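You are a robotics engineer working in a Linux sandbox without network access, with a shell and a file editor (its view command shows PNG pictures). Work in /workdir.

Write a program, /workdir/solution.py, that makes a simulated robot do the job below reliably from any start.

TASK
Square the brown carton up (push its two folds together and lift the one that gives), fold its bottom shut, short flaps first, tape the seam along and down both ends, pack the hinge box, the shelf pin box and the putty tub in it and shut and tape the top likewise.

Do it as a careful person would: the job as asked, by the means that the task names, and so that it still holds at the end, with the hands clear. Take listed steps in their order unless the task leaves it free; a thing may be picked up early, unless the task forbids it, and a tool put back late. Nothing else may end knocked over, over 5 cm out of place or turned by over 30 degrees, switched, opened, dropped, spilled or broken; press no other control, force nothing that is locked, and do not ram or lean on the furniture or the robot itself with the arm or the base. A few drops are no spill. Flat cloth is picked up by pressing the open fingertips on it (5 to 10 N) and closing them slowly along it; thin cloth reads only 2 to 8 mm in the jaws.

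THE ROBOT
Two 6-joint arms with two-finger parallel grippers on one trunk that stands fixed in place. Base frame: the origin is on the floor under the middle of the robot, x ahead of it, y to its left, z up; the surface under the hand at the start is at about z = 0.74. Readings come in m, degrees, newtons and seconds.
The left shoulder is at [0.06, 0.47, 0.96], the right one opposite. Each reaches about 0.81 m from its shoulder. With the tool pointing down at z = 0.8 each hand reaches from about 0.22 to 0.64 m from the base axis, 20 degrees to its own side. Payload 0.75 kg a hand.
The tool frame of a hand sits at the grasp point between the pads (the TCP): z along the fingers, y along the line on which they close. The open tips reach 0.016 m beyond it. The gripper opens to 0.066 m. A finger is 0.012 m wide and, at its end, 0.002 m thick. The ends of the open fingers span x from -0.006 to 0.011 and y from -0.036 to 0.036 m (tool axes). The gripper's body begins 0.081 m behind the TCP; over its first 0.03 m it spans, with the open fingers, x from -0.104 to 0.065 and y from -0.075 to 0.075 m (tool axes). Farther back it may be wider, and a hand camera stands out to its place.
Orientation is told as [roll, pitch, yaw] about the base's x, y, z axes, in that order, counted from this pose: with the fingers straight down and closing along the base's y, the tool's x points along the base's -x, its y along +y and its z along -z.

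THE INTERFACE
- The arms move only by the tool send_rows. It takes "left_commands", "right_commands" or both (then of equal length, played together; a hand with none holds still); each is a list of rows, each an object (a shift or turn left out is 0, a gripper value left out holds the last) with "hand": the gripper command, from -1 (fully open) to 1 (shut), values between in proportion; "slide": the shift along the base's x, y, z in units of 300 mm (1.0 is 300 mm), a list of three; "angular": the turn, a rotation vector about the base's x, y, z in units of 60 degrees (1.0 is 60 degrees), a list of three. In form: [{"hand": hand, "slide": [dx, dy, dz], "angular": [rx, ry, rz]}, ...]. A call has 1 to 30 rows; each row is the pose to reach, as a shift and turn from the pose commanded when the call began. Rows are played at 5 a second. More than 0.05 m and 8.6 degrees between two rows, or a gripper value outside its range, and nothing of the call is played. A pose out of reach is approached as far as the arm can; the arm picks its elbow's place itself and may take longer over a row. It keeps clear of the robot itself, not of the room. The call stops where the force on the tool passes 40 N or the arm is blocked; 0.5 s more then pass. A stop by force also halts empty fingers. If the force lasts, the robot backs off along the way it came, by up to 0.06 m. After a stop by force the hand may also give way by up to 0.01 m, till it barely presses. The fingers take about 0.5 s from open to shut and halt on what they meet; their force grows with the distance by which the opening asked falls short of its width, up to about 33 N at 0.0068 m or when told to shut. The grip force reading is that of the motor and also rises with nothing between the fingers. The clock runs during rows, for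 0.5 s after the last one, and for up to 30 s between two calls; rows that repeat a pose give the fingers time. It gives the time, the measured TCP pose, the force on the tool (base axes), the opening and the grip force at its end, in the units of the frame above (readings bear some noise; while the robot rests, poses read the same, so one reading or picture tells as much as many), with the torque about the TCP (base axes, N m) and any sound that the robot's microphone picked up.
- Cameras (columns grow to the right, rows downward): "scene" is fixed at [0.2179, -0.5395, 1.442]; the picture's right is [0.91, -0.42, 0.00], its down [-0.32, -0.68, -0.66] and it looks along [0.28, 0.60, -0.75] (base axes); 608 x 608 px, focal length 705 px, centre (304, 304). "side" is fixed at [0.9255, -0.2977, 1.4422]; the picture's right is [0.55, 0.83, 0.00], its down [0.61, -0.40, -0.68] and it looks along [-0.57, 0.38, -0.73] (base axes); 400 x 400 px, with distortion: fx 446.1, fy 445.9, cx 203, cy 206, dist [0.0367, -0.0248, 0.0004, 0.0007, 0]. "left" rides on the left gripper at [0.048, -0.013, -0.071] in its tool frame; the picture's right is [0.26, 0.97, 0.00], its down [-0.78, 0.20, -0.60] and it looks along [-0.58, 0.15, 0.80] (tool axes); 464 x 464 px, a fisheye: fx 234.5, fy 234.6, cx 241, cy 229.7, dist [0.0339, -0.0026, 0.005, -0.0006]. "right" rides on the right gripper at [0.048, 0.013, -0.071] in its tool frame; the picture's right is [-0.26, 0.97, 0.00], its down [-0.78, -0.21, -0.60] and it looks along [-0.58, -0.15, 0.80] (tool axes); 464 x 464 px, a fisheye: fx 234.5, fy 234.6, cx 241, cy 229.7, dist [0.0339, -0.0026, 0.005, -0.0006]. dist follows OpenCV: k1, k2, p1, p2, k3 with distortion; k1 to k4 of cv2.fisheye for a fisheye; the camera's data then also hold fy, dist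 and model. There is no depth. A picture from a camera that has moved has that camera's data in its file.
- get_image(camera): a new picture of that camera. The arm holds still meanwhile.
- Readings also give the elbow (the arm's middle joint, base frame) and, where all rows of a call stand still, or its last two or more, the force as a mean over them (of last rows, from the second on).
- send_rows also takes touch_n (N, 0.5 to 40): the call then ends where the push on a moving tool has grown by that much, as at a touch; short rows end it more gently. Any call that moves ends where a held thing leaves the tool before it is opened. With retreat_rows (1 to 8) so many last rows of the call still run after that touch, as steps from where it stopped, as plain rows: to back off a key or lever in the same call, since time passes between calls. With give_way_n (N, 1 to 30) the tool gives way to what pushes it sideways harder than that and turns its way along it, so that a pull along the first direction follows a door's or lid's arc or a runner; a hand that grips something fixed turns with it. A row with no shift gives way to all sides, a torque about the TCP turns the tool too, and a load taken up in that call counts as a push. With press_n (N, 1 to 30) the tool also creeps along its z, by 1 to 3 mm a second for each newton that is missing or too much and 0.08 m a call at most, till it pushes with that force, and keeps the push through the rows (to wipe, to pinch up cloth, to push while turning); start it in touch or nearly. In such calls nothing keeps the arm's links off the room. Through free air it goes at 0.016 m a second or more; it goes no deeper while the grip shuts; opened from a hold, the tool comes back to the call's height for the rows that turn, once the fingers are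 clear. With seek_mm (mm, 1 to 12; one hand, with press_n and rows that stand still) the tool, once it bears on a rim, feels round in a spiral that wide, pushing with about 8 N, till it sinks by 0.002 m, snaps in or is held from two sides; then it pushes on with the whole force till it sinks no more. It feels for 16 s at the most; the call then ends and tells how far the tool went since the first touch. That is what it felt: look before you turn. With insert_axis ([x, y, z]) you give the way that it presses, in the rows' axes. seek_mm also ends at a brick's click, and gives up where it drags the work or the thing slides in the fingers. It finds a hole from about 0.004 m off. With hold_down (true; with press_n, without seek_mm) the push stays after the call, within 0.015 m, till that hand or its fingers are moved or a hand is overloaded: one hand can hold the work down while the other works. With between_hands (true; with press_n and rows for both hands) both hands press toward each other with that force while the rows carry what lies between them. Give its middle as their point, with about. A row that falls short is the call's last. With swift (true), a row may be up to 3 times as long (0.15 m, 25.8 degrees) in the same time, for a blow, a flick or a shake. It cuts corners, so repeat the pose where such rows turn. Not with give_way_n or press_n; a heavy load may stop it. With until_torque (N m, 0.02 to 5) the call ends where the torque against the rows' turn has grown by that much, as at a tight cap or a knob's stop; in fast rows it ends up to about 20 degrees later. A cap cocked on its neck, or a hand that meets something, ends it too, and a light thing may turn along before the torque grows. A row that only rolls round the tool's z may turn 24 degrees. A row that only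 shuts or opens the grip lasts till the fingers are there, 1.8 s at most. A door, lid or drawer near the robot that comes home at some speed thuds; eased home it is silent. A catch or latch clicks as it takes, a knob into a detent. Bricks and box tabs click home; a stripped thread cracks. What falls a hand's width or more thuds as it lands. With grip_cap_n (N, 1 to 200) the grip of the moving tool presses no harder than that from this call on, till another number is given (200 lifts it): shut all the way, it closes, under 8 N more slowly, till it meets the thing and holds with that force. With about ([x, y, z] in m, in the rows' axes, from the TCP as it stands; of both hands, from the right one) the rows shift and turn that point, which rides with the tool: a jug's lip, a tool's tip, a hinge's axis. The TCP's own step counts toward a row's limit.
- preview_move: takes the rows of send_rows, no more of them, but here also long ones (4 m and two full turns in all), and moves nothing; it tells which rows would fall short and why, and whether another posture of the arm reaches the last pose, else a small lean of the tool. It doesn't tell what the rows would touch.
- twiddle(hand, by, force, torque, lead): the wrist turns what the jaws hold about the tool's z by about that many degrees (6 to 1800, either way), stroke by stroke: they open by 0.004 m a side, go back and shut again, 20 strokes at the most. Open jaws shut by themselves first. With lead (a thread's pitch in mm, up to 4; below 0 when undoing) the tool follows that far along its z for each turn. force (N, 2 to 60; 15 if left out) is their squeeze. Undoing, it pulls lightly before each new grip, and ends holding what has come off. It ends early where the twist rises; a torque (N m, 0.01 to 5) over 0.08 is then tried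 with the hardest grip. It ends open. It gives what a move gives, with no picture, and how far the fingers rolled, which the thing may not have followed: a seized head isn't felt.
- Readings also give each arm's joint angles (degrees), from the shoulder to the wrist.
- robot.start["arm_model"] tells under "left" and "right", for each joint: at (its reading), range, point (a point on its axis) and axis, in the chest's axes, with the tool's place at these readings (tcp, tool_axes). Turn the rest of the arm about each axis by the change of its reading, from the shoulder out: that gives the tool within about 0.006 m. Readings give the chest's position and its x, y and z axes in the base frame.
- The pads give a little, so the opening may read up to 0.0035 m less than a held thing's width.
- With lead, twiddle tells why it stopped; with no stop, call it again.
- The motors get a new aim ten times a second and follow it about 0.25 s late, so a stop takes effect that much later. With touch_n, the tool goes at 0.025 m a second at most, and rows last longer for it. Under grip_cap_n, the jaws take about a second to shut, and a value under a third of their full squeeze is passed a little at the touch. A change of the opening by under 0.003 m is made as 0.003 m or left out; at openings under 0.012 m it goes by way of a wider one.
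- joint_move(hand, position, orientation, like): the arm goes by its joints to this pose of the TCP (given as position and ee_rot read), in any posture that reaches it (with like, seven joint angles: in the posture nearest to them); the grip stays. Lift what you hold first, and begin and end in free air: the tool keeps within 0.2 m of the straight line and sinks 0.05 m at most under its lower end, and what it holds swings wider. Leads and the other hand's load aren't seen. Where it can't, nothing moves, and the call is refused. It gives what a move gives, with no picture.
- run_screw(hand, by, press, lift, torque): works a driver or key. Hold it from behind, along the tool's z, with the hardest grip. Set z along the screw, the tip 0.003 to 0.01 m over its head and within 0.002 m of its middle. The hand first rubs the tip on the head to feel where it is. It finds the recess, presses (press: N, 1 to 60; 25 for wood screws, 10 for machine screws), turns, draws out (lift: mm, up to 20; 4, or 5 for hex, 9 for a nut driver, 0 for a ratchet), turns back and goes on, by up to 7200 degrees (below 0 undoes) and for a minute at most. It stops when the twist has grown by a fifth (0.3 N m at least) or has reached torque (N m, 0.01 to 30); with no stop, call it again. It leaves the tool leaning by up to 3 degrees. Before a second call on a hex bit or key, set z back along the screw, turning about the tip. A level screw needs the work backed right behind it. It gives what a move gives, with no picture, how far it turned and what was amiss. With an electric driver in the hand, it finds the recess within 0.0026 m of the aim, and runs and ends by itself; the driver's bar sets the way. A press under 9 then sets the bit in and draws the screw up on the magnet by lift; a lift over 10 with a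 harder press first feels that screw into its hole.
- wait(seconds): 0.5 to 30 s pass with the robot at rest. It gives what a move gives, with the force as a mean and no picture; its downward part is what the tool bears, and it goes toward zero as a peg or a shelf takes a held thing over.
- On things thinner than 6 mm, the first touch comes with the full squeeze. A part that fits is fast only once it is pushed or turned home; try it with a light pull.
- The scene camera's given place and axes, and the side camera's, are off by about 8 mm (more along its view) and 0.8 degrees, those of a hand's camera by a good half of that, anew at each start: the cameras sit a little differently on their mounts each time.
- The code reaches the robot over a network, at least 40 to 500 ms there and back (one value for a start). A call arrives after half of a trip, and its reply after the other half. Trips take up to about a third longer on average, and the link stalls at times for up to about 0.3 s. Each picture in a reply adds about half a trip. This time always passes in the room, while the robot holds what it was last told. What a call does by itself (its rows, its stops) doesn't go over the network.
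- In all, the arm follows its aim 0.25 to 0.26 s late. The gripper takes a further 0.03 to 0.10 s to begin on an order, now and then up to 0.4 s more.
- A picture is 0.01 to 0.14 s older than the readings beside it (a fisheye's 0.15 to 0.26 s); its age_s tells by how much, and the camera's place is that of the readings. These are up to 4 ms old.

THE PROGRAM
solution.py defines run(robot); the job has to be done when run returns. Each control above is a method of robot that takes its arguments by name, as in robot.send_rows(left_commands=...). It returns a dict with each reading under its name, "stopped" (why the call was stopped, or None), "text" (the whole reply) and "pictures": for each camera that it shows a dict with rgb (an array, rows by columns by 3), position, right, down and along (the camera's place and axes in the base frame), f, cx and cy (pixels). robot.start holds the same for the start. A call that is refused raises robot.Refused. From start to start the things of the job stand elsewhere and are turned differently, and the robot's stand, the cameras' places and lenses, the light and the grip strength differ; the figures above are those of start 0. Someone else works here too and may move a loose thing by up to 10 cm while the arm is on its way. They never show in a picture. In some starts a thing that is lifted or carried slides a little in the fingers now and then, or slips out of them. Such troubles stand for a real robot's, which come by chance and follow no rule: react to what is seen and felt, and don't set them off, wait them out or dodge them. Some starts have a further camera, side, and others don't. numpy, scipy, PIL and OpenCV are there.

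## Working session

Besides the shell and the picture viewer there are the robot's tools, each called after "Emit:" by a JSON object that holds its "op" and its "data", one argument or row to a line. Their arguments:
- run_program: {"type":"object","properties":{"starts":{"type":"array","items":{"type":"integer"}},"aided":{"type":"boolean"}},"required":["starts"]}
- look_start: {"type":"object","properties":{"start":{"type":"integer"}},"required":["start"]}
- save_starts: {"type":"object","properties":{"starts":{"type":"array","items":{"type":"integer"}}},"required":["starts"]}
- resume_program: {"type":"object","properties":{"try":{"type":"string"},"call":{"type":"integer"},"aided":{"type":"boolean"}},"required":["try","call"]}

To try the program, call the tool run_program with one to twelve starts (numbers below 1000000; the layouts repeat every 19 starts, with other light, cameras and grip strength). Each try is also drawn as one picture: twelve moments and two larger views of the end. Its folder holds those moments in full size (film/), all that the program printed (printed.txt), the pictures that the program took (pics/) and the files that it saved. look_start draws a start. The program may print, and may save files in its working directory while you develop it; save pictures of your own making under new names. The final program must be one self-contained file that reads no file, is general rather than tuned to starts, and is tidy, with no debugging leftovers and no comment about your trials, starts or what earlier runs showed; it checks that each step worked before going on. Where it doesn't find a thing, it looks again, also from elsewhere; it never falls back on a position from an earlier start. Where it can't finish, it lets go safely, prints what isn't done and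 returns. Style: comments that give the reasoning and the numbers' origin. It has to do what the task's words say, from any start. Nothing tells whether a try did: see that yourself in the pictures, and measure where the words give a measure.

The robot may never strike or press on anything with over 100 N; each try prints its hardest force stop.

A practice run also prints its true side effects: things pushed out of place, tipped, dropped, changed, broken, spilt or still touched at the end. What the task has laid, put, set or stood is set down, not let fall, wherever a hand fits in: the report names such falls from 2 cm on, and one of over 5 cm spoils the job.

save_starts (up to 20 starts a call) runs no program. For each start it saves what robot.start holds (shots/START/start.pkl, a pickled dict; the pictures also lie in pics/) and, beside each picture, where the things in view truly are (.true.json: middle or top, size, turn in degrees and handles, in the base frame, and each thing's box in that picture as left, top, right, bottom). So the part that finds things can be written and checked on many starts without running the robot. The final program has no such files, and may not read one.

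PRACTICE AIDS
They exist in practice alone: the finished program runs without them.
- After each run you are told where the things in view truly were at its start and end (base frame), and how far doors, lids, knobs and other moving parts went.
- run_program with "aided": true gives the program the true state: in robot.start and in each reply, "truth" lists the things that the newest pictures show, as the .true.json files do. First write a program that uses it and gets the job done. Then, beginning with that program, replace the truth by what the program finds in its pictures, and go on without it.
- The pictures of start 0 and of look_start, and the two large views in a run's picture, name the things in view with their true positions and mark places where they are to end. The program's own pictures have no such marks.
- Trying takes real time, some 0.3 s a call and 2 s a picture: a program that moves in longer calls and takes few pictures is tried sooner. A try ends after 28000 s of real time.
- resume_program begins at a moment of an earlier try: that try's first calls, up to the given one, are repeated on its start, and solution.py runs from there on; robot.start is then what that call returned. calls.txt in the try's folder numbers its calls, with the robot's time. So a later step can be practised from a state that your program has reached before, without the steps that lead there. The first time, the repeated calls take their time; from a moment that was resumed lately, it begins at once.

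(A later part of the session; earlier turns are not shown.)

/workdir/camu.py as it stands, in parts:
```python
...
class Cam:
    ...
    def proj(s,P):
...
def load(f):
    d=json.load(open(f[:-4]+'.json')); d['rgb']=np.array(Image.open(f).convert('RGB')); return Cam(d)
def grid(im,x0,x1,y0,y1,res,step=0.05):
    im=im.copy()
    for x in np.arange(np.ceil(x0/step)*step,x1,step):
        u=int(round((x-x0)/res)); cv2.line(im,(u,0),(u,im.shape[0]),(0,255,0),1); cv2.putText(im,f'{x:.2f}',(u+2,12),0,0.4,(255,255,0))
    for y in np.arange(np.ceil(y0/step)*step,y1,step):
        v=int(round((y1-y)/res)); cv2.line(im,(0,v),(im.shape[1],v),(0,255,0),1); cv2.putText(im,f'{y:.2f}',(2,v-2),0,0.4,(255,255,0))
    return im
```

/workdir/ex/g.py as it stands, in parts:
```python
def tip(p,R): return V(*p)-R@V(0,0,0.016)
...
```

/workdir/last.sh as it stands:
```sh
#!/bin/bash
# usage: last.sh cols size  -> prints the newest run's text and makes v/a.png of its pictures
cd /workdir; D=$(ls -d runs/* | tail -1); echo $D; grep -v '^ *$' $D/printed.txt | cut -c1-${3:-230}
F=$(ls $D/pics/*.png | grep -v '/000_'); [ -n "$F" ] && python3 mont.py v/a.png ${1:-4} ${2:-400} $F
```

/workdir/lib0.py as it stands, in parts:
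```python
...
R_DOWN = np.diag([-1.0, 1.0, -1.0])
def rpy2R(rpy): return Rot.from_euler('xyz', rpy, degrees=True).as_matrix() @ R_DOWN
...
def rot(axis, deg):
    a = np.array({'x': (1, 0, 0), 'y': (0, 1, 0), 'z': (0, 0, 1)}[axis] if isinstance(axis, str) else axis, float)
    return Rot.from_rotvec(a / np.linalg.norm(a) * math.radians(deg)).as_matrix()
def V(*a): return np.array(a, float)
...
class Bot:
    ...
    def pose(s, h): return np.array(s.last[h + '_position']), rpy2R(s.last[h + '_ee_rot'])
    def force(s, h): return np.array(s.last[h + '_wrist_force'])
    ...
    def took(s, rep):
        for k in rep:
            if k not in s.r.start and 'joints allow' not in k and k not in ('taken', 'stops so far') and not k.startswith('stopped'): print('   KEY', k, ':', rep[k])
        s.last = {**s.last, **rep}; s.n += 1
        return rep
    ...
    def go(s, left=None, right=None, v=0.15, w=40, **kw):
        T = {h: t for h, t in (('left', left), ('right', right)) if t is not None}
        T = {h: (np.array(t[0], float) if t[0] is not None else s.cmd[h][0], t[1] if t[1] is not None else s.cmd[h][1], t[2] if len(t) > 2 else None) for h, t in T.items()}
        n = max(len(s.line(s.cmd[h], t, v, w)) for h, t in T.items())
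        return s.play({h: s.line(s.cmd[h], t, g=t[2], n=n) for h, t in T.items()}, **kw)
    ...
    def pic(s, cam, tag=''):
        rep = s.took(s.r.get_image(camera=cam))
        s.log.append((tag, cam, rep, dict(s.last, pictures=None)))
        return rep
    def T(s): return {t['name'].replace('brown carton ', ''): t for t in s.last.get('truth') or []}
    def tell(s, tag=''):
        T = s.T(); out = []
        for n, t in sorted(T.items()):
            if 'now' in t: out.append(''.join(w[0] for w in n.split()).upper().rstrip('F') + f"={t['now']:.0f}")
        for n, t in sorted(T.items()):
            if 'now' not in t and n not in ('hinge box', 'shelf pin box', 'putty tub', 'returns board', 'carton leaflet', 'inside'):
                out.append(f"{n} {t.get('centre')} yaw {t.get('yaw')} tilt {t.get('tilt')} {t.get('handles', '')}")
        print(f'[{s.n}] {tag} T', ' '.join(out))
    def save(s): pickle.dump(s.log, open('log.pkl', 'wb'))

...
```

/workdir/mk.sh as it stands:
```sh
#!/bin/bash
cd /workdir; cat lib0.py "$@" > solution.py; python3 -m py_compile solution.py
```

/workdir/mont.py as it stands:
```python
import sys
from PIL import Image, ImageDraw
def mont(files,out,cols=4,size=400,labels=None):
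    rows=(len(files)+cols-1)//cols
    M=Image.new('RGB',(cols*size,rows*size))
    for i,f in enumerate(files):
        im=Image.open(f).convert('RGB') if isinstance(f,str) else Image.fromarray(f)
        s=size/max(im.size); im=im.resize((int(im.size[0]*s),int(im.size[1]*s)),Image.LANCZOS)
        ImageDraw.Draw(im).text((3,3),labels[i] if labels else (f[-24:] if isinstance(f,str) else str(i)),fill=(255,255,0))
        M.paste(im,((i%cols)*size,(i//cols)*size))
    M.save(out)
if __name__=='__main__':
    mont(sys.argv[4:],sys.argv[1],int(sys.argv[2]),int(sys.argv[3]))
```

Emit:
{"op": "run_program", "data": {
  "starts": [0],
  "aided": true
}}

```text
start 0: the program ran to its end; ended at 26 s after 18 calls; force stops 0; side effects: none; picture: runs/007_start0/film.png
truly, at the start (base frame, m): brown carton middle [0.38, -0.095, 0.742], turned 90.0 degrees; hinge box middle [0.45, 0.378, 0.77], turned -94.0 degrees; brown carton inside top [0.425, -0.095, 0.818], turned 90.0 degrees; shelf pin box middle [0.36, 0.38, 0.767], turned -86.0 degrees; putty tub middle [0.275, 0.381, 0.772], turned -91.0 degrees; brown carton front top flap middle [0.291, -0.095, 0.742], turned to 0.0 degrees (shut 90.0, open 0.0); brown carton back top flap middle [0.291, 0.055, 0.751], turned to 0.0 degrees (shut 90.0, open 0.0); brown carton left top flap middle [0.295, -0.13, 0.748], turned to 0.0 degrees (shut 90.0, open 0.0); brown carton back wall middle [0.38, 0.055, 0.751], turned to 178.0 degrees (shut 90.0, open 0.0); brown carton left wall middle [0.38, -0.13, 0.748], turned to 2.0 degrees (shut 90.0, open 0.0); returns board middle [0.365, 0.379, 0.746], turned -91.0 degrees; brown carton right top flap middle [0.295, 0.09, 0.744], turned to -0.0 degrees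 (shut 90.0, open 0.0); brown carton left bottom flap middle [0.465, -0.13, 0.748], turned to 0.0 degrees (shut 90.0, open 0.0); brown carton front bottom flap middle [0.469, -0.095, 0.742], turned to 0.0 degrees (shut 90.0, open 0.0); brown carton back bottom flap middle [0.469, 0.055, 0.751], turned to 0.0 degrees (shut 90.0, open 0.0); red tape gun middle [0.384, -0.331, 0.769], turned 11.0 degrees
truly, at the end (base frame, m): brown carton middle [0.38, -0.095, 0.742], turned 90.0 degrees; hinge box middle [0.45, 0.378, 0.77], turned -94.0 degrees; brown carton inside top [0.425, -0.095, 0.818], turned 90.0 degrees; shelf pin box middle [0.36, 0.38, 0.767], turned -86.0 degrees; putty tub middle [0.275, 0.381, 0.772], turned -91.0 degrees; brown carton back wall middle [0.38, 0.055, 0.751], turned to 178.0 degrees (shut 90.0, open 0.0); brown carton left wall middle [0.38, -0.13, 0.748], turned to 2.0 degrees (shut 90.0, open 0.0); brown carton back top flap middle [0.291, 0.055, 0.751], turned to 0.0 degrees (shut 90.0, open 0.0); brown carton back bottom flap middle [0.469, 0.055, 0.751], turned to 0.0 degrees (shut 90.0, open 0.0); brown carton front top flap middle [0.291, -0.095, 0.742], turned to 0.0 degrees (shut 90.0, open 0.0); brown carton front bottom flap middle [0.469, -0.095, 0.742], turned to 0.0 degrees (shut 90.0, open 0.0); brown carton left top flap middle [0.295, -0.13, 0.748], turned to 0.0 degrees (shut 90.0, open 0.0); brown carton left bottom flap middle [0.465, -0.13, 0.748], turned to 0.0 degrees (shut 90.0, open 0.0); red tape gun middle [0.384, -0.331, 0.769], turned 11.0 degrees; returns board middle [0.365, 0.379, 0.746], turned -91.0 degrees; carton leaflet middle [0.735, -0.024, 0.873], turned -84.0 degrees
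truly, parts that move: brown carton front top flap turns from 90 (shut) to 0 (open) degrees: 0 at the start, 0 to 0 on the way, 0 at the end; brown carton back top flap turns from 90 (shut) to 0 (open) degrees: 0 at the start, 0 to 0 on the way, 0 at the end; brown carton left top flap turns from 90 (shut) to 0 (open) degrees: 0 at the start, 0 to 0 on the way, 0 at the end; brown carton back wall turns from 90 (shut) to 0 (open) degrees: 178 at the start, 178 to 178 on the way, 178 at the end; brown carton left wall turns from 90 (shut) to 0 (open) degrees: 2 at the start, 2 to 2 on the way, 2 at the end; brown carton right top flap turns from 90 (shut) to 0 (open) degrees: -0 at the start, -0 to -0 on the way, -0 at the end; brown carton left bottom flap turns from 90 (shut) to 0 (open) degrees: 0 at the start, 0 to 0 on the way, 0 at the end; brown carton front bottom flap turns from 90 (shut) to 0 (open) degrees: 0 at the start, 0 to 0 on the way, 0 at the end
```

```bash
cd /workdir; cat > t1.py <<'E'
from camu import *
from lib0 import rpy2R
L=pickle.load(open('runs/007_start0/log.pkl','rb'))
ims=[]
for i,(ax,off) in enumerate(((0,0.0),(1,0),(1,0),(0,0))):
    tag,cam,rep,st=L[i]; c=Cam(rep['pictures'][cam]); p=np.array(st['right_position']); R=rpy2R(st['right_ee_rot'])
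    res=0.0004
    A,Zz=np.meshgrid(np.arange(-0.14,0.12,res),np.arange(-0.2,0.04,res))
    P=p+A[...,None]*R[:,ax]+Zz[...,None]*R[:,2]
    uv=c.proj(P).astype(np.float32); im=cv2.remap(np.ascontiguousarray(c.rgb),uv[...,0],uv[...,1],cv2.INTER_CUBIC)
    im=(255*(im/255.)**0.6).astype(np.uint8)
    g=grid(im,-0.14,0.12,-0.04,0.2,res,0.02)
    ims.append(cv2.addWeighted(g,0.4,im,0.6,0))
Image.fromarray(np.vstack([np.hstack(ims[:2]),np.hstack(ims[2:])])).save('v/a.png')
E
python3 t1.py
```

```text
(no output)
```

View /workdir/v/a.png

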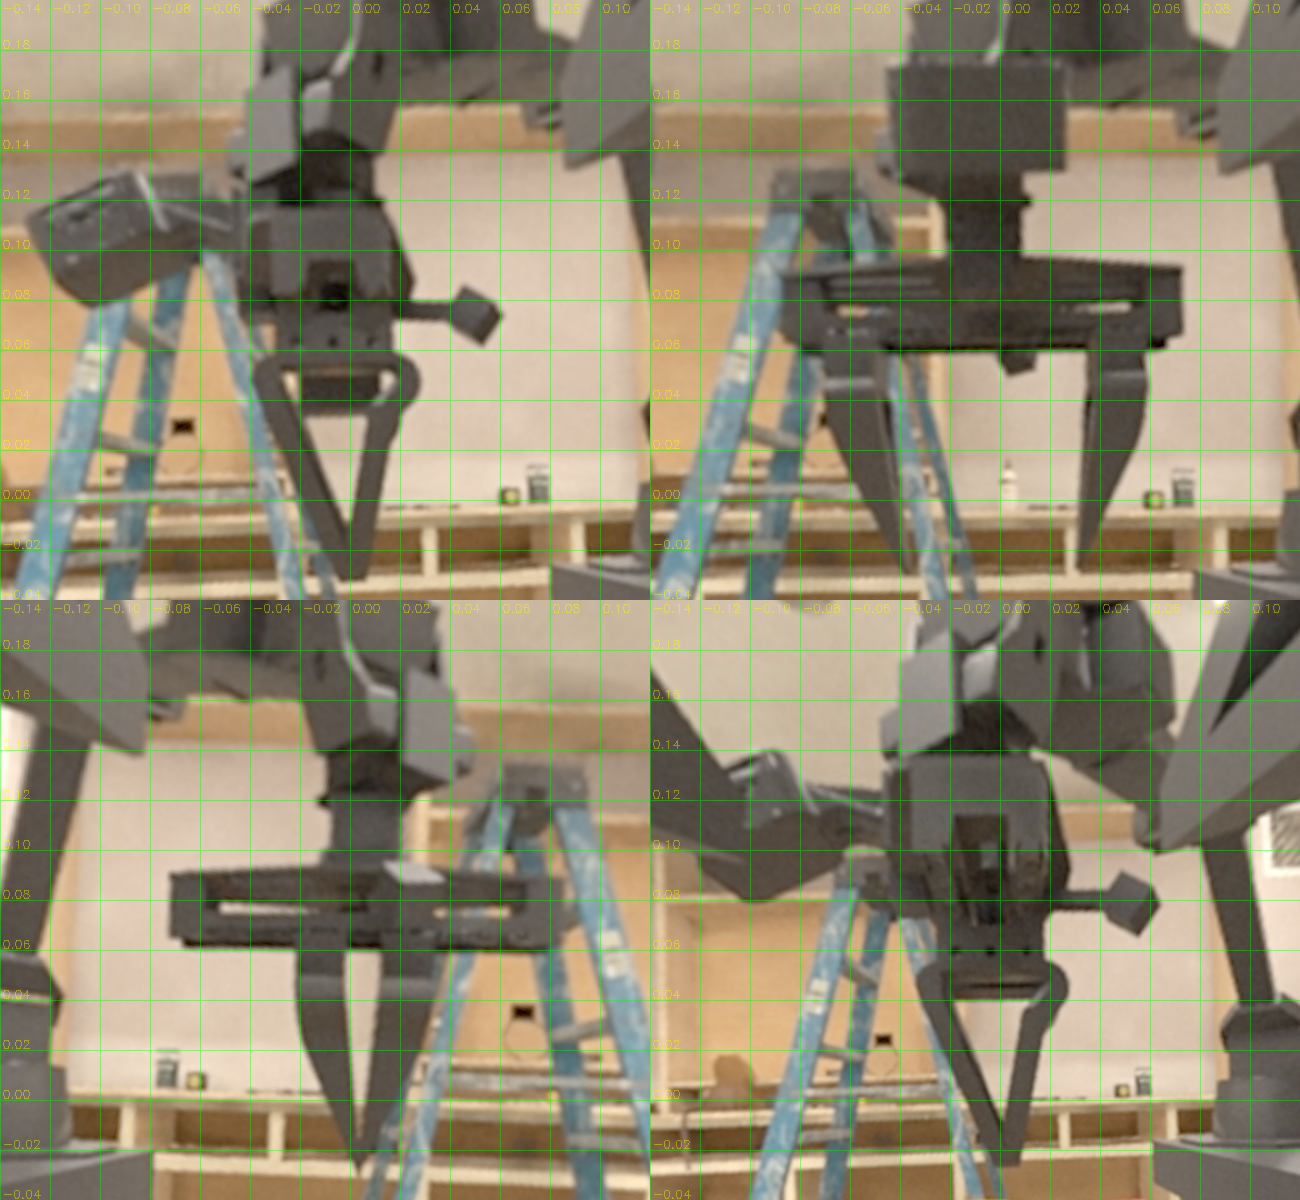

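```bash
cd /workdir
python3 - <<'E'
s=open('lib0.py').read()
s=s.replace("and not k.startswith('stopped'):","and not k.startswith('stopped') and 'mean force' not in k:")
open('lib0.py','w').write(s)
E
cat >> ex/g.py <<'E'
def RR(t): return rot('x',t)@rot('z',90)@R_DOWN
def RL(t): return rot('x',-t)@rot('z',-90)@R_DOWN
def TP(p,R,g=None): return (tip(p,R),R,g)
def tipnow(b,h): p,R=b.pose(h); return p+0.016*R[:,2]
def st(b,tag=''):
    print(f'[{b.n}]',tag,'L',tipnow(b,'left'),b.force('left'),'R',tipnow(b,'right'),b.force('right')); b.tell()
E
cat > ex/e6.py <<'E'
def main(b):
    x=0.38
    b.go(right=TP((x,-0.222,0.80),RR(0),-0.5),left=TP((x,0.19,0.80),RL(22),-0.5))
    b.go(right=TP((x,-0.222,0.737),RR(0)),left=TP((x,0.19,0.742),RL(22)),v=0.06); st(b)
    for yr in (-0.21,-0.195,-0.18,-0.165,-0.15,-0.135):
        b.go(right=TP((x,yr,0.741),RR(0)),left=TP((x,0.19,0.745),RL(22)),v=0.06); st(b,yr)
        if b.T().get('left wall',{}).get('now',0)>10: break
    b.pic('side')
    for th,yr in ((20,-0.155),(35,-0.15),(50,-0.14),(60,-0.13),(70,-0.12),(80,-0.11),(90,-0.10),(100,-0.10),(105,-0.10)):
        t=math.radians(th); tl=max(0,th-45)
        b.go(right=TP((x,yr,0.745+tl*0.0001),RR(tl)),left=TP((x,yr+0.228+0.15*math.cos(t),0.742+0.14*math.sin(t)),RL(22+th*0.2)),v=0.05); st(b,th)
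        if th in(50,90,105): b.pic('side')
    p=b.cmd['left'][0]
    for d in (0.03,0.06,0.09,0.13):
        b.go(left=(p+V(0,d,0),None),v=0.05); st(b)
    b.took(b.r.wait(seconds=5)); b.tell()
    b.pic('side')
E
./mk.sh ex/g.py ex/e6.py
```

```text
(no output)
```

Emit:
{"op": "run_program", "data": {
  "starts": [0],
  "aided": true
}}

```text
start 0: the program ran to its end; ended at 39 s after 27 calls; force stops 0; side effects: return carton left is still touched; picture: runs/008_start0/film.png
truly, at the start (base frame, m): brown carton middle [0.38, -0.095, 0.742], turned 90.0 degrees; hinge box middle [0.45, 0.378, 0.77], turned -94.0 degrees; brown carton inside top [0.425, -0.095, 0.818], turned 90.0 degrees; shelf pin box middle [0.36, 0.38, 0.767], turned -86.0 degrees; putty tub middle [0.275, 0.381, 0.772], turned -91.0 degrees; brown carton front top flap middle [0.291, -0.095, 0.742], turned to 0.0 degrees (shut 90.0, open 0.0); brown carton back top flap middle [0.291, 0.055, 0.751], turned to 0.0 degrees (shut 90.0, open 0.0); brown carton left top flap middle [0.295, -0.13, 0.748], turned to 0.0 degrees (shut 90.0, open 0.0); brown carton back wall middle [0.38, 0.055, 0.751], turned to 178.0 degrees (shut 90.0, open 0.0); brown carton left wall middle [0.38, -0.13, 0.748], turned to 2.0 degrees (shut 90.0, open 0.0); returns board middle [0.365, 0.379, 0.746], turned -91.0 degrees; brown carton right top flap middle [0.295, 0.09, 0.744], turned to -0.0 degrees (shut 90.0, open 0.0); brown carton left bottom flap middle [0.465, -0.13, 0.748], turned to 0.0 degrees (shut 90.0, open 0.0); brown carton front bottom flap middle [0.469, -0.095, 0.742], turned to 0.0 degrees (shut 90.0, open 0.0); brown carton back bottom flap middle [0.469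, 0.055, 0.751], turned to 0.0 degrees (shut 90.0, open 0.0); red tape gun middle [0.384, -0.331, 0.769], turned 11.0 degrees
truly, at the end (base frame, m): brown carton middle [0.385, -0.002, 0.742], turned 93.0 degrees; hinge box middle [0.45, 0.378, 0.77], turned -94.0 degrees; brown carton inside top [0.43, 0.001, 0.818], turned 93.0 degrees; shelf pin box middle [0.36, 0.38, 0.767], turned -86.0 degrees; putty tub middle [0.275, 0.381, 0.772], turned -91.0 degrees; brown carton left wall middle [0.387, -0.037, 0.748], turned to 2.0 degrees (shut 90.0, open 0.0); brown carton left top flap middle [0.302, -0.042, 0.748], turned to 0.0 degrees (shut 90.0, open 0.0); brown carton left bottom flap middle [0.472, -0.032, 0.748], turned to 0.0 degrees (shut 90.0, open 0.0); brown carton front top flap middle [0.296, -0.007, 0.742], turned to 0.0 degrees (shut 90.0, open 0.0); brown carton front bottom flap middle [0.474, 0.004, 0.742], turned to 0.0 degrees (shut 90.0, open 0.0); brown carton back wall middle [0.376, 0.148, 0.751], turned to 178.0 degrees (shut 90.0, open 0.0); brown carton right top flap middle [0.289, 0.178, 0.744], turned to -0.0 degrees (shut 90.0, open 0.0); brown carton back bottom flap middle [0.465, 0.153, 0.751], turned to 0.1 degrees (shut 90.0, open 0.0); brown carton back top flap middle [0.287, 0.142, 0.751], turned to 0.1 degrees (shut 90.0, open 0.0); returns board middle [0.365, 0.379, 0.746], turned -91.0 degrees; red tape gun middle [0.384, -0.331, 0.769], turned 11.0 degrees
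truly, parts that move: brown carton front top flap turns from 90 (shut) to 0 (open) degrees: 0 at the start, 0 to 0 on the way, 0 at the end; brown carton back top flap turns from 90 (shut) to 0 (open) degrees: 0 at the start, 0 to 0.1 on the way, 0.1 at the end; brown carton left top flap turns from 90 (shut) to 0 (open) degrees: 0 at the start, 0 to 0 on the way, 0 at the end; brown carton back wall turns from 90 (shut) to 0 (open) degrees: 178 at the start, 178 to 178 on the way, 178 at the end; brown carton left wall turns from 90 (shut) to 0 (open) degrees: 2 at the start, 2 to 2 on the way, 2 at the end; brown carton right top flap turns from 90 (shut) to 0 (open) degrees: -0 at the start, -0 to -0 on the way, -0 at the end; brown carton left bottom flap turns from 90 (shut) to 0 (open) degrees: 0 at the start, 0 to 0 on the way, 0 at the end; brown carton front bottom flap turns from 90 (shut) to 0 (open) degrees: 0 at the start, 0 to 0 on the way, 0 at the end
```

```bash
cd /workdir; ./last.sh 4 400 140
```

```text
runs/008_start0
[2]  L [0.3783 0.1907 0.7463] [-0.1 -0.4  1.4] R [ 0.3777 -0.2234  0.7446] [0.5 0.1 2.5]
[2]  T BB=0 BT=0 BW=178 FB=0 FT=0 LB=0 LT=0 LW=2 RT=-0 brown carton [0.38, -0.095, 0.742] yaw 90.0 tilt 0  red tape gun [0.384, -0.331, 0.76
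[3] -0.21 L [0.3781 0.1912 0.746 ] [ 0.6 -0.6 -0.3] R [ 0.3754 -0.2153  0.7452] [-2.6 -1.5  1.8]
[3]  T BB=0 BT=0 BW=178 FB=0 FT=0 LB=0 LT=0 LW=2 RT=-0 brown carton [0.38, -0.095, 0.742] yaw 90.0 tilt 0  red tape gun [0.384, -0.331, 0.76
[4] -0.195 L [0.3779 0.1913 0.7459] [ 1.5 -0.9 -1.1] R [ 0.3758 -0.2001  0.7453] [-3.1 -3.4  2.5]
[4]  T BB=0 BT=0 BW=178 FB=0 FT=0 LB=0 LT=0 LW=2 RT=-0 brown carton [0.379, -0.087, 0.742] yaw 90.0 tilt 0  red tape gun [0.384, -0.331, 0.7
[5] -0.18 L [0.3782 0.1919 0.7457] [-0.4 -0.7 -0.7] R [ 0.3758 -0.1862  0.745 ] [-3.5 -4.7  2.3]
[5]  T BB=0 BT=0 BW=178 FB=0 FT=0 LB=0 LT=0 LW=2 RT=-0 brown carton [0.378, -0.073, 0.742] yaw 91.0 tilt 0  red tape gun [0.384, -0.331, 0.7
[6] -0.165 L [0.3825 0.1978 0.7454] [ 1.8  2.9 -0.5] R [ 0.3807 -0.1792  0.7444] [-5.1 -9.5  3.8]
[6]  T BB=0 BT=0 BW=178 FB=0 FT=0 LB=0 LT=0 LW=2 RT=-0 brown carton [0.384, -0.067, 0.742] yaw 90.0 tilt 0  red tape gun [0.384, -0.331, 0.7
[7] -0.15 L [0.3862 0.203  0.7452] [2.3 6.4 0. ] R [ 0.3861 -0.1724  0.7442] [ -6.4 -13.9   7.8]
[7]  T BB=0 BT=0 BW=178 FB=0 FT=0 LB=0 LT=0 LW=2 RT=-0 brown carton [0.39, -0.06, 0.742] yaw 90.0 tilt 0  red tape gun [0.384, -0.331, 0.769
[8] -0.135 L [0.3887 0.2083 0.7444] [2.9 9.1 2.2] R [ 0.3918 -0.1668  0.7441] [ -7.8 -19.5  10.5]
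[8]  T BB=0 BT=0 BW=178 FB=0 FT=0 LB=0 LT=0 LW=2 RT=-0 brown carton [0.394, -0.055, 0.742] yaw 90.0 tilt 0  red tape gun [0.384, -0.331, 0.7
[10] 20 L [0.3768 0.2145 0.7853] [ 4.1 -3.  -3.2] R [ 0.3783 -0.1631  0.7419] [ 5.6  4.  -1.1]
[10]  T BB=0 BT=0 BW=178 FB=-0 FT=-0 LB=0 LT=0 LW=2 RT=-0 brown carton [0.384, -0.048, 0.742] yaw 91.0 tilt 0  red tape gun [0.384, -0.331, 
[11] 35 L [0.3726 0.2068 0.8144] [-1.3 -0.3 -3.7] R [ 0.3756 -0.1582  0.7431] [-2.  -1.8 -2.1]
[11]  T BB=0 BT=0 BW=178 FB=0 FT=0 LB=0 LT=0 LW=2 RT=-0 brown carton [0.383, -0.044, 0.742] yaw 91.0 tilt 0  red tape gun [0.384, -0.331, 0.
[12] 50 L [0.3745 0.1883 0.8406] [-0.9  0.3 -3.6] R [ 0.3765 -0.1496  0.7427] [0.7 0.3 2.8]
[12]  T BB=0 BT=0 BW=178 FB=0 FT=0 LB=0 LT=0 LW=2 RT=-0 brown carton [0.382, -0.037, 0.742] yaw 91.0 tilt 0  red tape gun [0.384, -0.331, 0.
[14] 60 L [0.3733 0.1779 0.8527] [-0.9  1.2 -3.7] R [ 0.3749 -0.1348  0.7449] [ 3.7  2.9 -0.1]
[14]  T BB=0 BT=0 BW=178 FB=0 FT=0 LB=0 LT=0 LW=2 RT=-0 brown carton [0.384, -0.021, 0.742] yaw 92.0 tilt 0  red tape gun [0.384, -0.331, 0.
[15] 70 L [0.3744 0.1645 0.8639] [ 0.6  0.8 -4.2] R [ 0.3767 -0.1242  0.7478] [ 2.8  1.7 -1.3]
[15]  T BB=0 BT=0 BW=178 FB=0 FT=0 LB=0 LT=0 LW=2 RT=-0 brown carton [0.385, -0.01, 0.742] yaw 93.0 tilt 0  red tape gun [0.384, -0.331, 0.7
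[16] 80 L [0.375  0.1482 0.8742] [-1.7  1.8 -1.4] R [ 0.379  -0.1115  0.7543] [0.8 0.6 1.5]
[16]  T BB=0 BT=0 BW=178 FB=0 FT=0 LB=0 LT=0 LW=2 RT=-0 brown carton [0.385, -0.007, 0.742] yaw 94.0 tilt 0  red tape gun [0.384, -0.331, 0.
[17] 90 L [0.3755 0.1314 0.8818] [-4.3  3.   1.3] R [ 0.3794 -0.1014  0.7549] [ 0.3 -0.2  2.9]
[17]  T BB=0 BT=0 BW=178 FB=0 FT=0 LB=0 LT=0 LW=2 RT=-0 brown carton [0.385, -0.002, 0.742] yaw 94.0 tilt 0  red tape gun [0.384, -0.331, 0.
[19] 100 L [0.3753 0.1054 0.8788] [-3.8  3.   1.1] R [ 0.3789 -0.1007  0.7555] [0.9 0.8 2.6]
[19]  T BB=0 BT=0 BW=178 FB=0 FT=0 LB=0 LT=0 LW=2 RT=-0 brown carton [0.385, -0.002, 0.742] yaw 93.0 tilt 0  red tape gun [0.384, -0.331, 0.
[20] 105 L [0.3756 0.0936 0.8749] [-3.8  3.2  1.4] R [ 0.3788 -0.1009  0.756 ] [0.5 0.7 2.3]
[20]  T BB=0 BT=0 BW=178 FB=0 FT=0 LB=0 LT=0 LW=2 RT=-0 brown carton [0.385, -0.002, 0.742] yaw 93.0 tilt 0  red tape gun [0.384, -0.331, 0.
[22]  L [0.38   0.1188 0.8693] [ 5.2 -3.4 -3. ] R [ 0.3785 -0.1009  0.7558] [ 1.9 -0.1  1.9]
[22]  T BB=0 BT=0 BW=178 FB=0 FT=0 LB=0 LT=0 LW=2 RT=-0 brown carton [0.385, -0.002, 0.742] yaw 93.0 tilt 0  red tape gun [0.384, -0.331, 0.
[23]  L [0.38  0.149 0.87 ] [ 5.3 -2.9 -2. ] R [ 0.3783 -0.101   0.7556] [-0.1  0.3  2.7]
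[23]  T BB=0 BT=0 BW=178 FB=0 FT=0 LB=0 LT=0 LW=2 RT=-0 brown carton [0.385, -0.002, 0.742] yaw 93.0 tilt 0  red tape gun [0.384, -0.331, 0.
[24]  L [0.3778 0.1789 0.8716] [ 4.9 -2.5 -1.7] R [ 0.3784 -0.1013  0.7556] [-0.4 -0.4  2.9]
[24]  T BB=0 BT=0 BW=178 FB=0 FT=0 LB=0 LT=0 LW=2 RT=-0 brown carton [0.385, -0.002, 0.742] yaw 93.0 tilt 0  red tape gun [0.384, -0.331, 0.
[25]  L [0.379  0.2207 0.8736] [ 5.5 -2.3 -2.3] R [ 0.3783 -0.1012  0.7556] [1.6 0.4 2.3]
[25]  T BB=0 BT=0 BW=178 FB=0 FT=0 LB=0 LT=0 LW=2 RT=-0 brown carton [0.385, -0.002, 0.742] yaw 93.0 tilt 0  red tape gun [0.384, -0.331, 0.
[26]  T BB=0 BT=0 BW=178 FB=0 FT=0 LB=0 LT=0 LW=2 RT=-0 brown carton [0.385, -0.002, 0.742] yaw 93.0 tilt 0  red tape gun [0.384, -0.331, 0.
```

View /workdir/v/a.png

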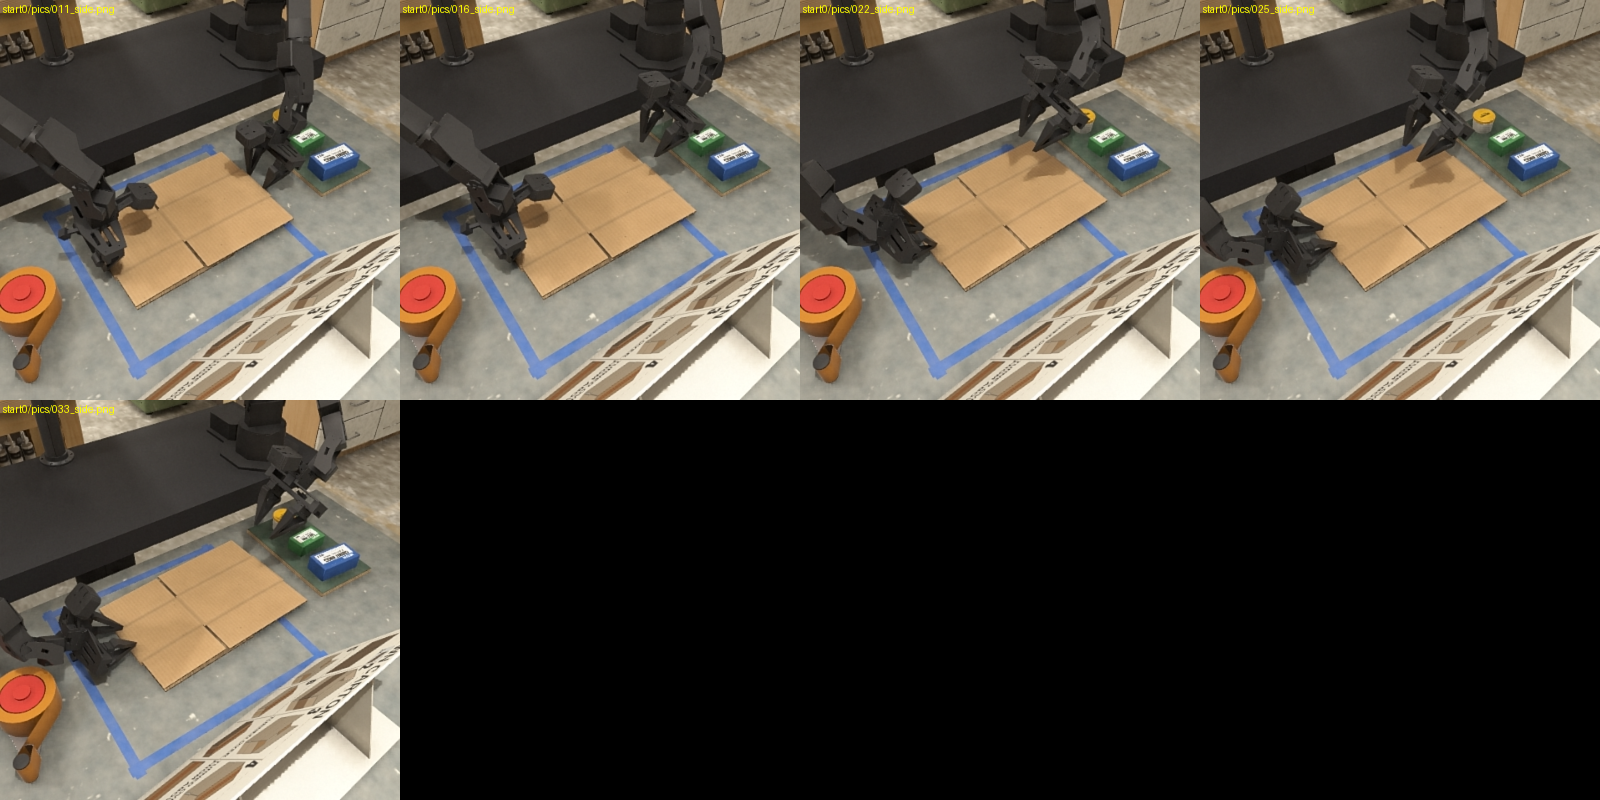

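```bash
cd /workdir; python3 - <<'E'
s=open('lib0.py').read()
a=s.index("    def tell(s"); e=s.index("    def save(s)")
s=s[:a]+'''    def state(s, gun=False):
        T = s.T(); out = []
        for n, t in sorted(T.items()):
            if 'flap' in n and abs(t['now']) > 1.5: out.append(''.join(w[0] for w in n.split()[:2]).upper() + f"={t['now']:.0f}")
        w = [t['now'] if n != 'back wall' else 180 - t['now'] for n, t in T.items() if 'wall' in n]
        if w: out.append(f'W={w[0]:.0f}')
        for n, t in sorted(T.items()):
            if 'now' not in t and n not in ('hinge box', 'shelf pin box', 'putty tub', 'returns board', 'carton leaflet', 'inside') and (gun or n != 'red tape gun'):
                out.append(f"{n[-6:]}{t.get('centre')} y{t.get('yaw')} t{t.get('tilt')}")
        return ' '.join(out)
    def tell(s, tag=''): print(f'[{s.n}] {tag} T', s.state(True))
'''+s[e:]
open('lib0.py','w').write(s)
s=open('ex/g.py').read()
s=s[:s.index('def st(b')]+'''def i3(v): return '('+' '.join(f'{a:.0f}' for a in v)+')'
def st(b,tag=''):
    print(f'[{b.n}]',tag,'L',i3(1000*tipnow(b,'left')),i3(b.force('left')),'R',i3(1000*tipnow(b,'right')),i3(b.force('right')),b.state())
'''
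open('ex/g.py','w').write(s)
E
cat > ex/e6.py <<'E'
def main(b):
    x=0.38
    b.go(right=TP((x,-0.222,0.80),RR(0),-0.5),left=TP((x,0.19,0.80),RL(22),-0.5))
    b.go(right=TP((x,-0.222,0.737),RR(0)),left=TP((x,0.19,0.74),RL(22)),v=0.06); st(b)
    yr=-0.15
    b.go(right=TP((x,yr,0.741),RR(0)),v=0.06); st(b)
    for i in range(1,12):
        b.go(right=TP((x-0.01,yr,0.741),RR(0)),left=TP((x-0.01,0.19-0.007*i,0.745+min(0.06,0.012*i)),RL(22)),v=0.06); st(b,i)
        if np.linalg.norm(tipnow(b,'left')-tipnow(b,'right'))<0.36: break
    b.pic('side')
    for th,yr in ((60,-0.14),(70,-0.125),(80,-0.11),(90,-0.10),(100,-0.10),(105,-0.10)):
        t=math.radians(th); tl=max(0,th-45)
        b.go(right=TP((x,yr,0.742+tl*0.0001),RR(tl)),left=TP((x,yr+0.224+0.15*math.cos(t),0.742+0.14*math.sin(t)),RL(22+th*0.2)),v=0.05); st(b,th)
        if th in(90,105): b.pic('side')
    p=b.cmd['left'][0]
    for d in (0.03,0.06,0.09,0.13):
        b.go(left=(p+V(0,d,0),None),v=0.05); st(b)
    b.took(b.r.wait(seconds=5)); b.tell()
    b.pic('side')
E
./mk.sh ex/g.py ex/e6.py
```

```text
(no output)
```

Emit:
{"op": "run_program", "data": {
  "starts": [0],
  "aided": true
}}

```text
start 0: the program ran to its end; ended at 47 s after 29 calls; force stops 3, the hardest at 63 N; side effects: none; picture: runs/009_start0/film.png
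truly, at the start (base frame, m): brown carton middle [0.38, -0.095, 0.742], turned 90.0 degrees; hinge box middle [0.45, 0.378, 0.77], turned -94.0 degrees; brown carton inside top [0.425, -0.095, 0.818], turned 90.0 degrees; shelf pin box middle [0.36, 0.38, 0.767], turned -86.0 degrees; putty tub middle [0.275, 0.381, 0.772], turned -91.0 degrees; brown carton front top flap middle [0.291, -0.095, 0.742], turned to 0.0 degrees (shut 90.0, open 0.0); brown carton back top flap middle [0.291, 0.055, 0.751], turned to 0.0 degrees (shut 90.0, open 0.0); brown carton left top flap middle [0.295, -0.13, 0.748], turned to 0.0 degrees (shut 90.0, open 0.0); brown carton back wall middle [0.38, 0.055, 0.751], turned to 178.0 degrees (shut 90.0, open 0.0); brown carton left wall middle [0.38, -0.13, 0.748], turned to 2.0 degrees (shut 90.0, open 0.0); returns board middle [0.365, 0.379, 0.746], turned -91.0 degrees; brown carton right top flap middle [0.295, 0.09, 0.744], turned to -0.0 degrees (shut 90.0, open 0.0); brown carton left bottom flap middle [0.465, -0.13, 0.748], turned to 0.0 degrees (shut 90.0, open 0.0); brown carton front bottom flap middle [0.469, -0.095, 0.742], turned to 0.0 degrees (shut 90.0, open 0.0); brown carton back bottom flap middle [0.469, 0.055, 0.751], turned to 0.0 degrees (shut 90.0, open 0.0); red tape gun middle [0.384, -0.331, 0.769], turned 11.0 degrees
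truly, at the end (base frame, m): brown carton middle [0.424, -0.071, 0.742], turned 89.0 degrees; hinge box middle [0.45, 0.378, 0.77], turned -94.0 degrees; brown carton inside top [0.468, -0.072, 0.818], turned 89.0 degrees; shelf pin box middle [0.36, 0.38, 0.767], turned -86.0 degrees; putty tub middle [0.275, 0.381, 0.772], turned -91.0 degrees; brown carton left wall middle [0.423, -0.106, 0.748], turned to 2.0 degrees (shut 90.0, open 0.0); brown carton left bottom flap middle [0.508, -0.108, 0.748], turned to 0.2 degrees (shut 90.0, open 0.0); brown carton left top flap middle [0.338, -0.104, 0.748], turned to 0.2 degrees (shut 90.0, open 0.0); brown carton front bottom flap middle [0.513, -0.073, 0.742], turned to 0.0 degrees (shut 90.0, open 0.0); brown carton front top flap middle [0.335, -0.068, 0.742], turned to 0.1 degrees (shut 90.0, open 0.0); returns board middle [0.365, 0.379, 0.746], turned -91.0 degrees; red tape gun middle [0.382, -0.341, 0.769], turned -12.0 degrees; brown carton back wall middle [0.427, 0.079, 0.751], turned to 178.0 degrees (shut 90.0, open 0.0); brown carton back bottom flap middle [0.516, 0.077, 0.751], turned to 0.4 degrees (shut 90.0, open 0.0); brown carton back top flap middle [0.339, 0.082, 0.751], turned to 0.5 degrees (shut 90.0, open 0.0); brown carton right top flap middle [0.343, 0.117, 0.744], turned to -0.0 degrees (shut 90.0, open 0.0)
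truly, parts that move: brown carton front top flap turns from 90 (shut) to 0 (open) degrees: 0 at the start, 0 to 0.1 on the way, 0.1 at the end; brown carton back top flap turns from 90 (shut) to 0 (open) degrees: 0 at the start, 0 to 0.5 on the way, 0.5 at the end; brown carton left top flap turns from 90 (shut) to 0 (open) degrees: 0 at the start, 0 to 0.2 on the way, 0.2 at the end; brown carton back wall turns from 90 (shut) to 0 (open) degrees: 178 at the start, 178 to 178 on the way, 178 at the end; brown carton left wall turns from 90 (shut) to 0 (open) degrees: 2 at the start, 2 to 2.1 on the way, 2 at the end; brown carton right top flap turns from 90 (shut) to 0 (open) degrees: -0 at the start, -0 to -0 on the way, -0 at the end; brown carton left bottom flap turns from 90 (shut) to 0 (open) degrees: 0 at the start, 0 to 0.2 on the way, 0.2 at the end; brown carton front bottom flap turns from 90 (shut) to 0 (open) degrees: 0 at the start, 0 to 0 on the way, 0 at the end
```

```bash
cd /workdir; ./last.sh 4 400
```

```text
runs/009_start0
[2]  L (378 191 744) (-0 -0 2) R (378 -223 745) (0 0 2) W=2 carton[0.38, -0.095, 0.742] y90.0 t0
[3]  L (385 199 744) (1 5 8) R (386 -178 743) (-8 -17 10) W=2 carton[0.387, -0.065, 0.742] y91.0 t0
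[4] 1 L (379 201 748) (5 5 -5) R (385 -175 744) (6 -8 9) W=2 carton[0.385, -0.062, 0.743] y92.0 t1
[5] 2 L (375 201 757) (2 9 -5) R (385 -175 744) (6 -7 8) W=2 carton[0.384, -0.062, 0.745] y93.0 t2
[6] 3 L (376 199 766) (0 11 -4) R (385 -175 744) (6 -8 8) W=2 carton[0.384, -0.062, 0.748] y92.0 t3
[7] 4 L (380 198 777) (1 14 -4) R (385 -175 744) (4 -10 9) W=2 carton[0.385, -0.063, 0.751] y92.0 t5
[8] 5 L (383 195 787) (0 18 -3) R (385 -176 743) (4 -12 10) W=2 carton[0.386, -0.064, 0.754] y91.0 t7
[9] 6 L (388 194 791) (-3 24 0) R (385 -177 743) (4 -12 10) W=2 carton[0.387, -0.065, 0.755] y91.0 t7
[10] 7 L (392 191 794) (-5 27 3) R (385 -179 743) (2 -14 12) W=2 carton[0.389, -0.067, 0.756] y90.0 t8
[11] 8 L (396 188 797) (-6 30 5) R (386 -182 743) (2 -15 11) W=2 carton[0.391, -0.07, 0.757] y90.0 t8
[12] 9 L (399 183 797) (-6 32 5) R (388 -185 743) (0 -18 13) W=2 carton[0.392, -0.073, 0.759] y90.0 t9
STOP stopped in row 1 (left hand): the arm was blocked (hand on something outside); the commanded pose is now the measured one
[13] 10 L (402 183 795) (1 1 -0) R (389 -187 743) (-1 -1 2) W=2 carton[0.394, -0.075, 0.758] y89.0 t9
STOP stopped in row 7 (left hand): the arm was blocked (hand on something outside); the commanded pose is now the measured one
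[14] 11 L (409 180 796) (-2 1 -1) R (391 -190 743) (-1 -0 1) W=2 carton[0.398, -0.077, 0.758] y88.0 t8
[16] 60 L (400 177 859) (7 8 2) R (400 -179 743) (-9 -27 24) W=2 carton[0.4, -0.07, 0.777] y91.0 t19
STOP stopped in row 2 (right hand): the force on the tool passed its limit at 55 N (the readings are from after the stop); the commanded pose is now the measured one
[17] 70 L (400 178 860) (-2 2 1) R (400 -179 745) (-3 -2 1) W=2 carton[0.399, -0.068, 0.777] y91.0 t19
STOP stopped in row 6 (right hand): the force on the tool passed its limit at 63 N (the readings are from after the stop); the commanded pose is now the measured one
[18] 80 L (406 181 864) (2 0 1) R (405 -175 746) (-5 -3 3) W=2 carton[0.404, -0.065, 0.778] y91.0 t19
STOP stopped in row 7 (right hand): the force on the tool passed its limit at 40 N (the readings are from after the stop); the commanded pose is now the measured one
[19] 90 L (415 188 866) (-1 1 -0) R (422 -166 749) (1 -0 3) W=2 carton[0.415, -0.057, 0.779] y91.0 t20
STOP stopped in row 10 (left hand): the arm was blocked (hand on something outside); the commanded pose is now the measured one
[21] 100 L (431 173 873) (3 -1 -2) R (429 -137 772) (-0 -0 3) W=2 carton[0.422, -0.072, 0.781] y89.0 t21
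STOP stopped in row 9 (left hand): the arm was blocked (hand on something outside); the commanded pose is now the measured one
[22] 105 L (436 173 872) (0 1 -1) R (431 -139 772) (-1 -1 3) W=2 carton[0.424, -0.073, 0.78] y88.0 t21
[24]  L (436 201 868) (5 -3 -2) R (430 -139 771) (0 0 -2) W=2 carton[0.424, -0.071, 0.742] y89.0 t0
[25]  L (436 230 869) (6 -2 -2) R (430 -139 771) (0 0 -2) W=2 carton[0.424, -0.071, 0.742] y89.0 t0
[26]  L (437 260 870) (6 -1 -4) R (430 -139 771) (1 -2 -1) W=2 carton[0.424, -0.071, 0.742] y89.0 t0
[27]  L (437 299 870) (4 -1 -2) R (430 -139 771) (1 -1 -1) W=2 carton[0.424, -0.071, 0.742] y89.0 t0
[28]  T W=2 carton[0.424, -0.071, 0.742] y89.0 t0 pe gun[0.382, -0.341, 0.769] y-12.0 t0
```

View /workdir/v/a.png

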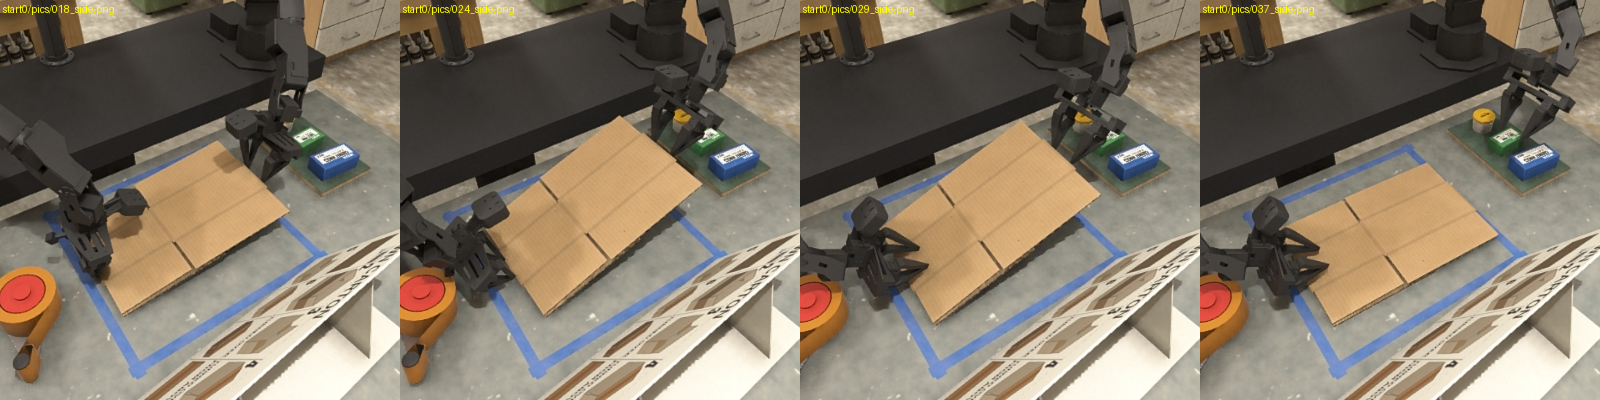

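```bash
cd /workdir
cat > ex/e6.py <<'E'
def down(b,h,x,y,R):
    z=0.745
    b.go(**{h:TP((x,y,z),R)},v=0.06)
    while z>0.72:
        z0=tipnow(b,h)[2]; z-=0.002
        b.go(**{h:TP((x,y,z),R)})
        if b.force(h)[2]>6 and z0-tipnow(b,h)[2]<0.001: break
    print('touch',h,z,tipnow(b,h),b.force(h)); return tipnow(b,h)[2]
def main(b):
    x=0.38; t=33
    b.go(right=TP((x,-0.222,0.80),RR(0),-0.5),left=TP((x,0.24,0.80),RL(t),-0.5))
    b.go(right=TP((x,-0.222,0.737),RR(0)),v=0.06)
    b.go(right=TP((x,-0.145,0.741),RR(0)),v=0.06); st(b)
    b.go(right=TP((x,-0.165,0.76),RR(t)))
    zr=down(b,'right',x,-0.165,RR(t)); zl=down(b,'left',x,0.24,RL(t)); st(b)
    for dz in (0.003,0.005,0.001,0.007):
        b.go(right=TP((x,-0.165,zr+0.001),RR(t)),left=TP((x,0.24,zl+dz),RL(t))); st(b,dz)
        for i in range(1,7):
            l=min(0.012,max(0,0.006*(i-3)))
            b.go(right=TP((x,-0.165+0.007*i,zr+0.001+l),RR(t)),left=TP((x,0.24-0.007*i,zl+dz+l*2),RL(t)),v=0.06); st(b,i)
            if np.linalg.norm(tipnow(b,'left')-tipnow(b,'right'))<0.36: break
        else: continue
        break
    else: return
    b.pic('side')
    for th,yr in ((60,-0.125),(70,-0.12),(80,-0.11),(90,-0.10),(100,-0.10),(105,-0.10)):
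        t=math.radians(th); tl=max(33,th-45)
        b.go(right=TP((x,yr,0.744+tl*0.0001),RR(tl)),left=TP((x,yr+0.224+0.15*math.cos(t),0.742+0.145*math.sin(t)),RL(22+th*0.2)),v=0.05); st(b,th)
        if th in(90,105): b.pic('side')
    p=b.cmd['left'][0]
    for d in (0.03,0.06,0.09,0.13):
        b.go(left=(p+V(0,d,0),None),v=0.05); st(b)
    b.took(b.r.wait(seconds=5)); b.tell()
    b.pic('side')
E
./mk.sh ex/g.py ex/e6.py
```

```text
(no output)
```

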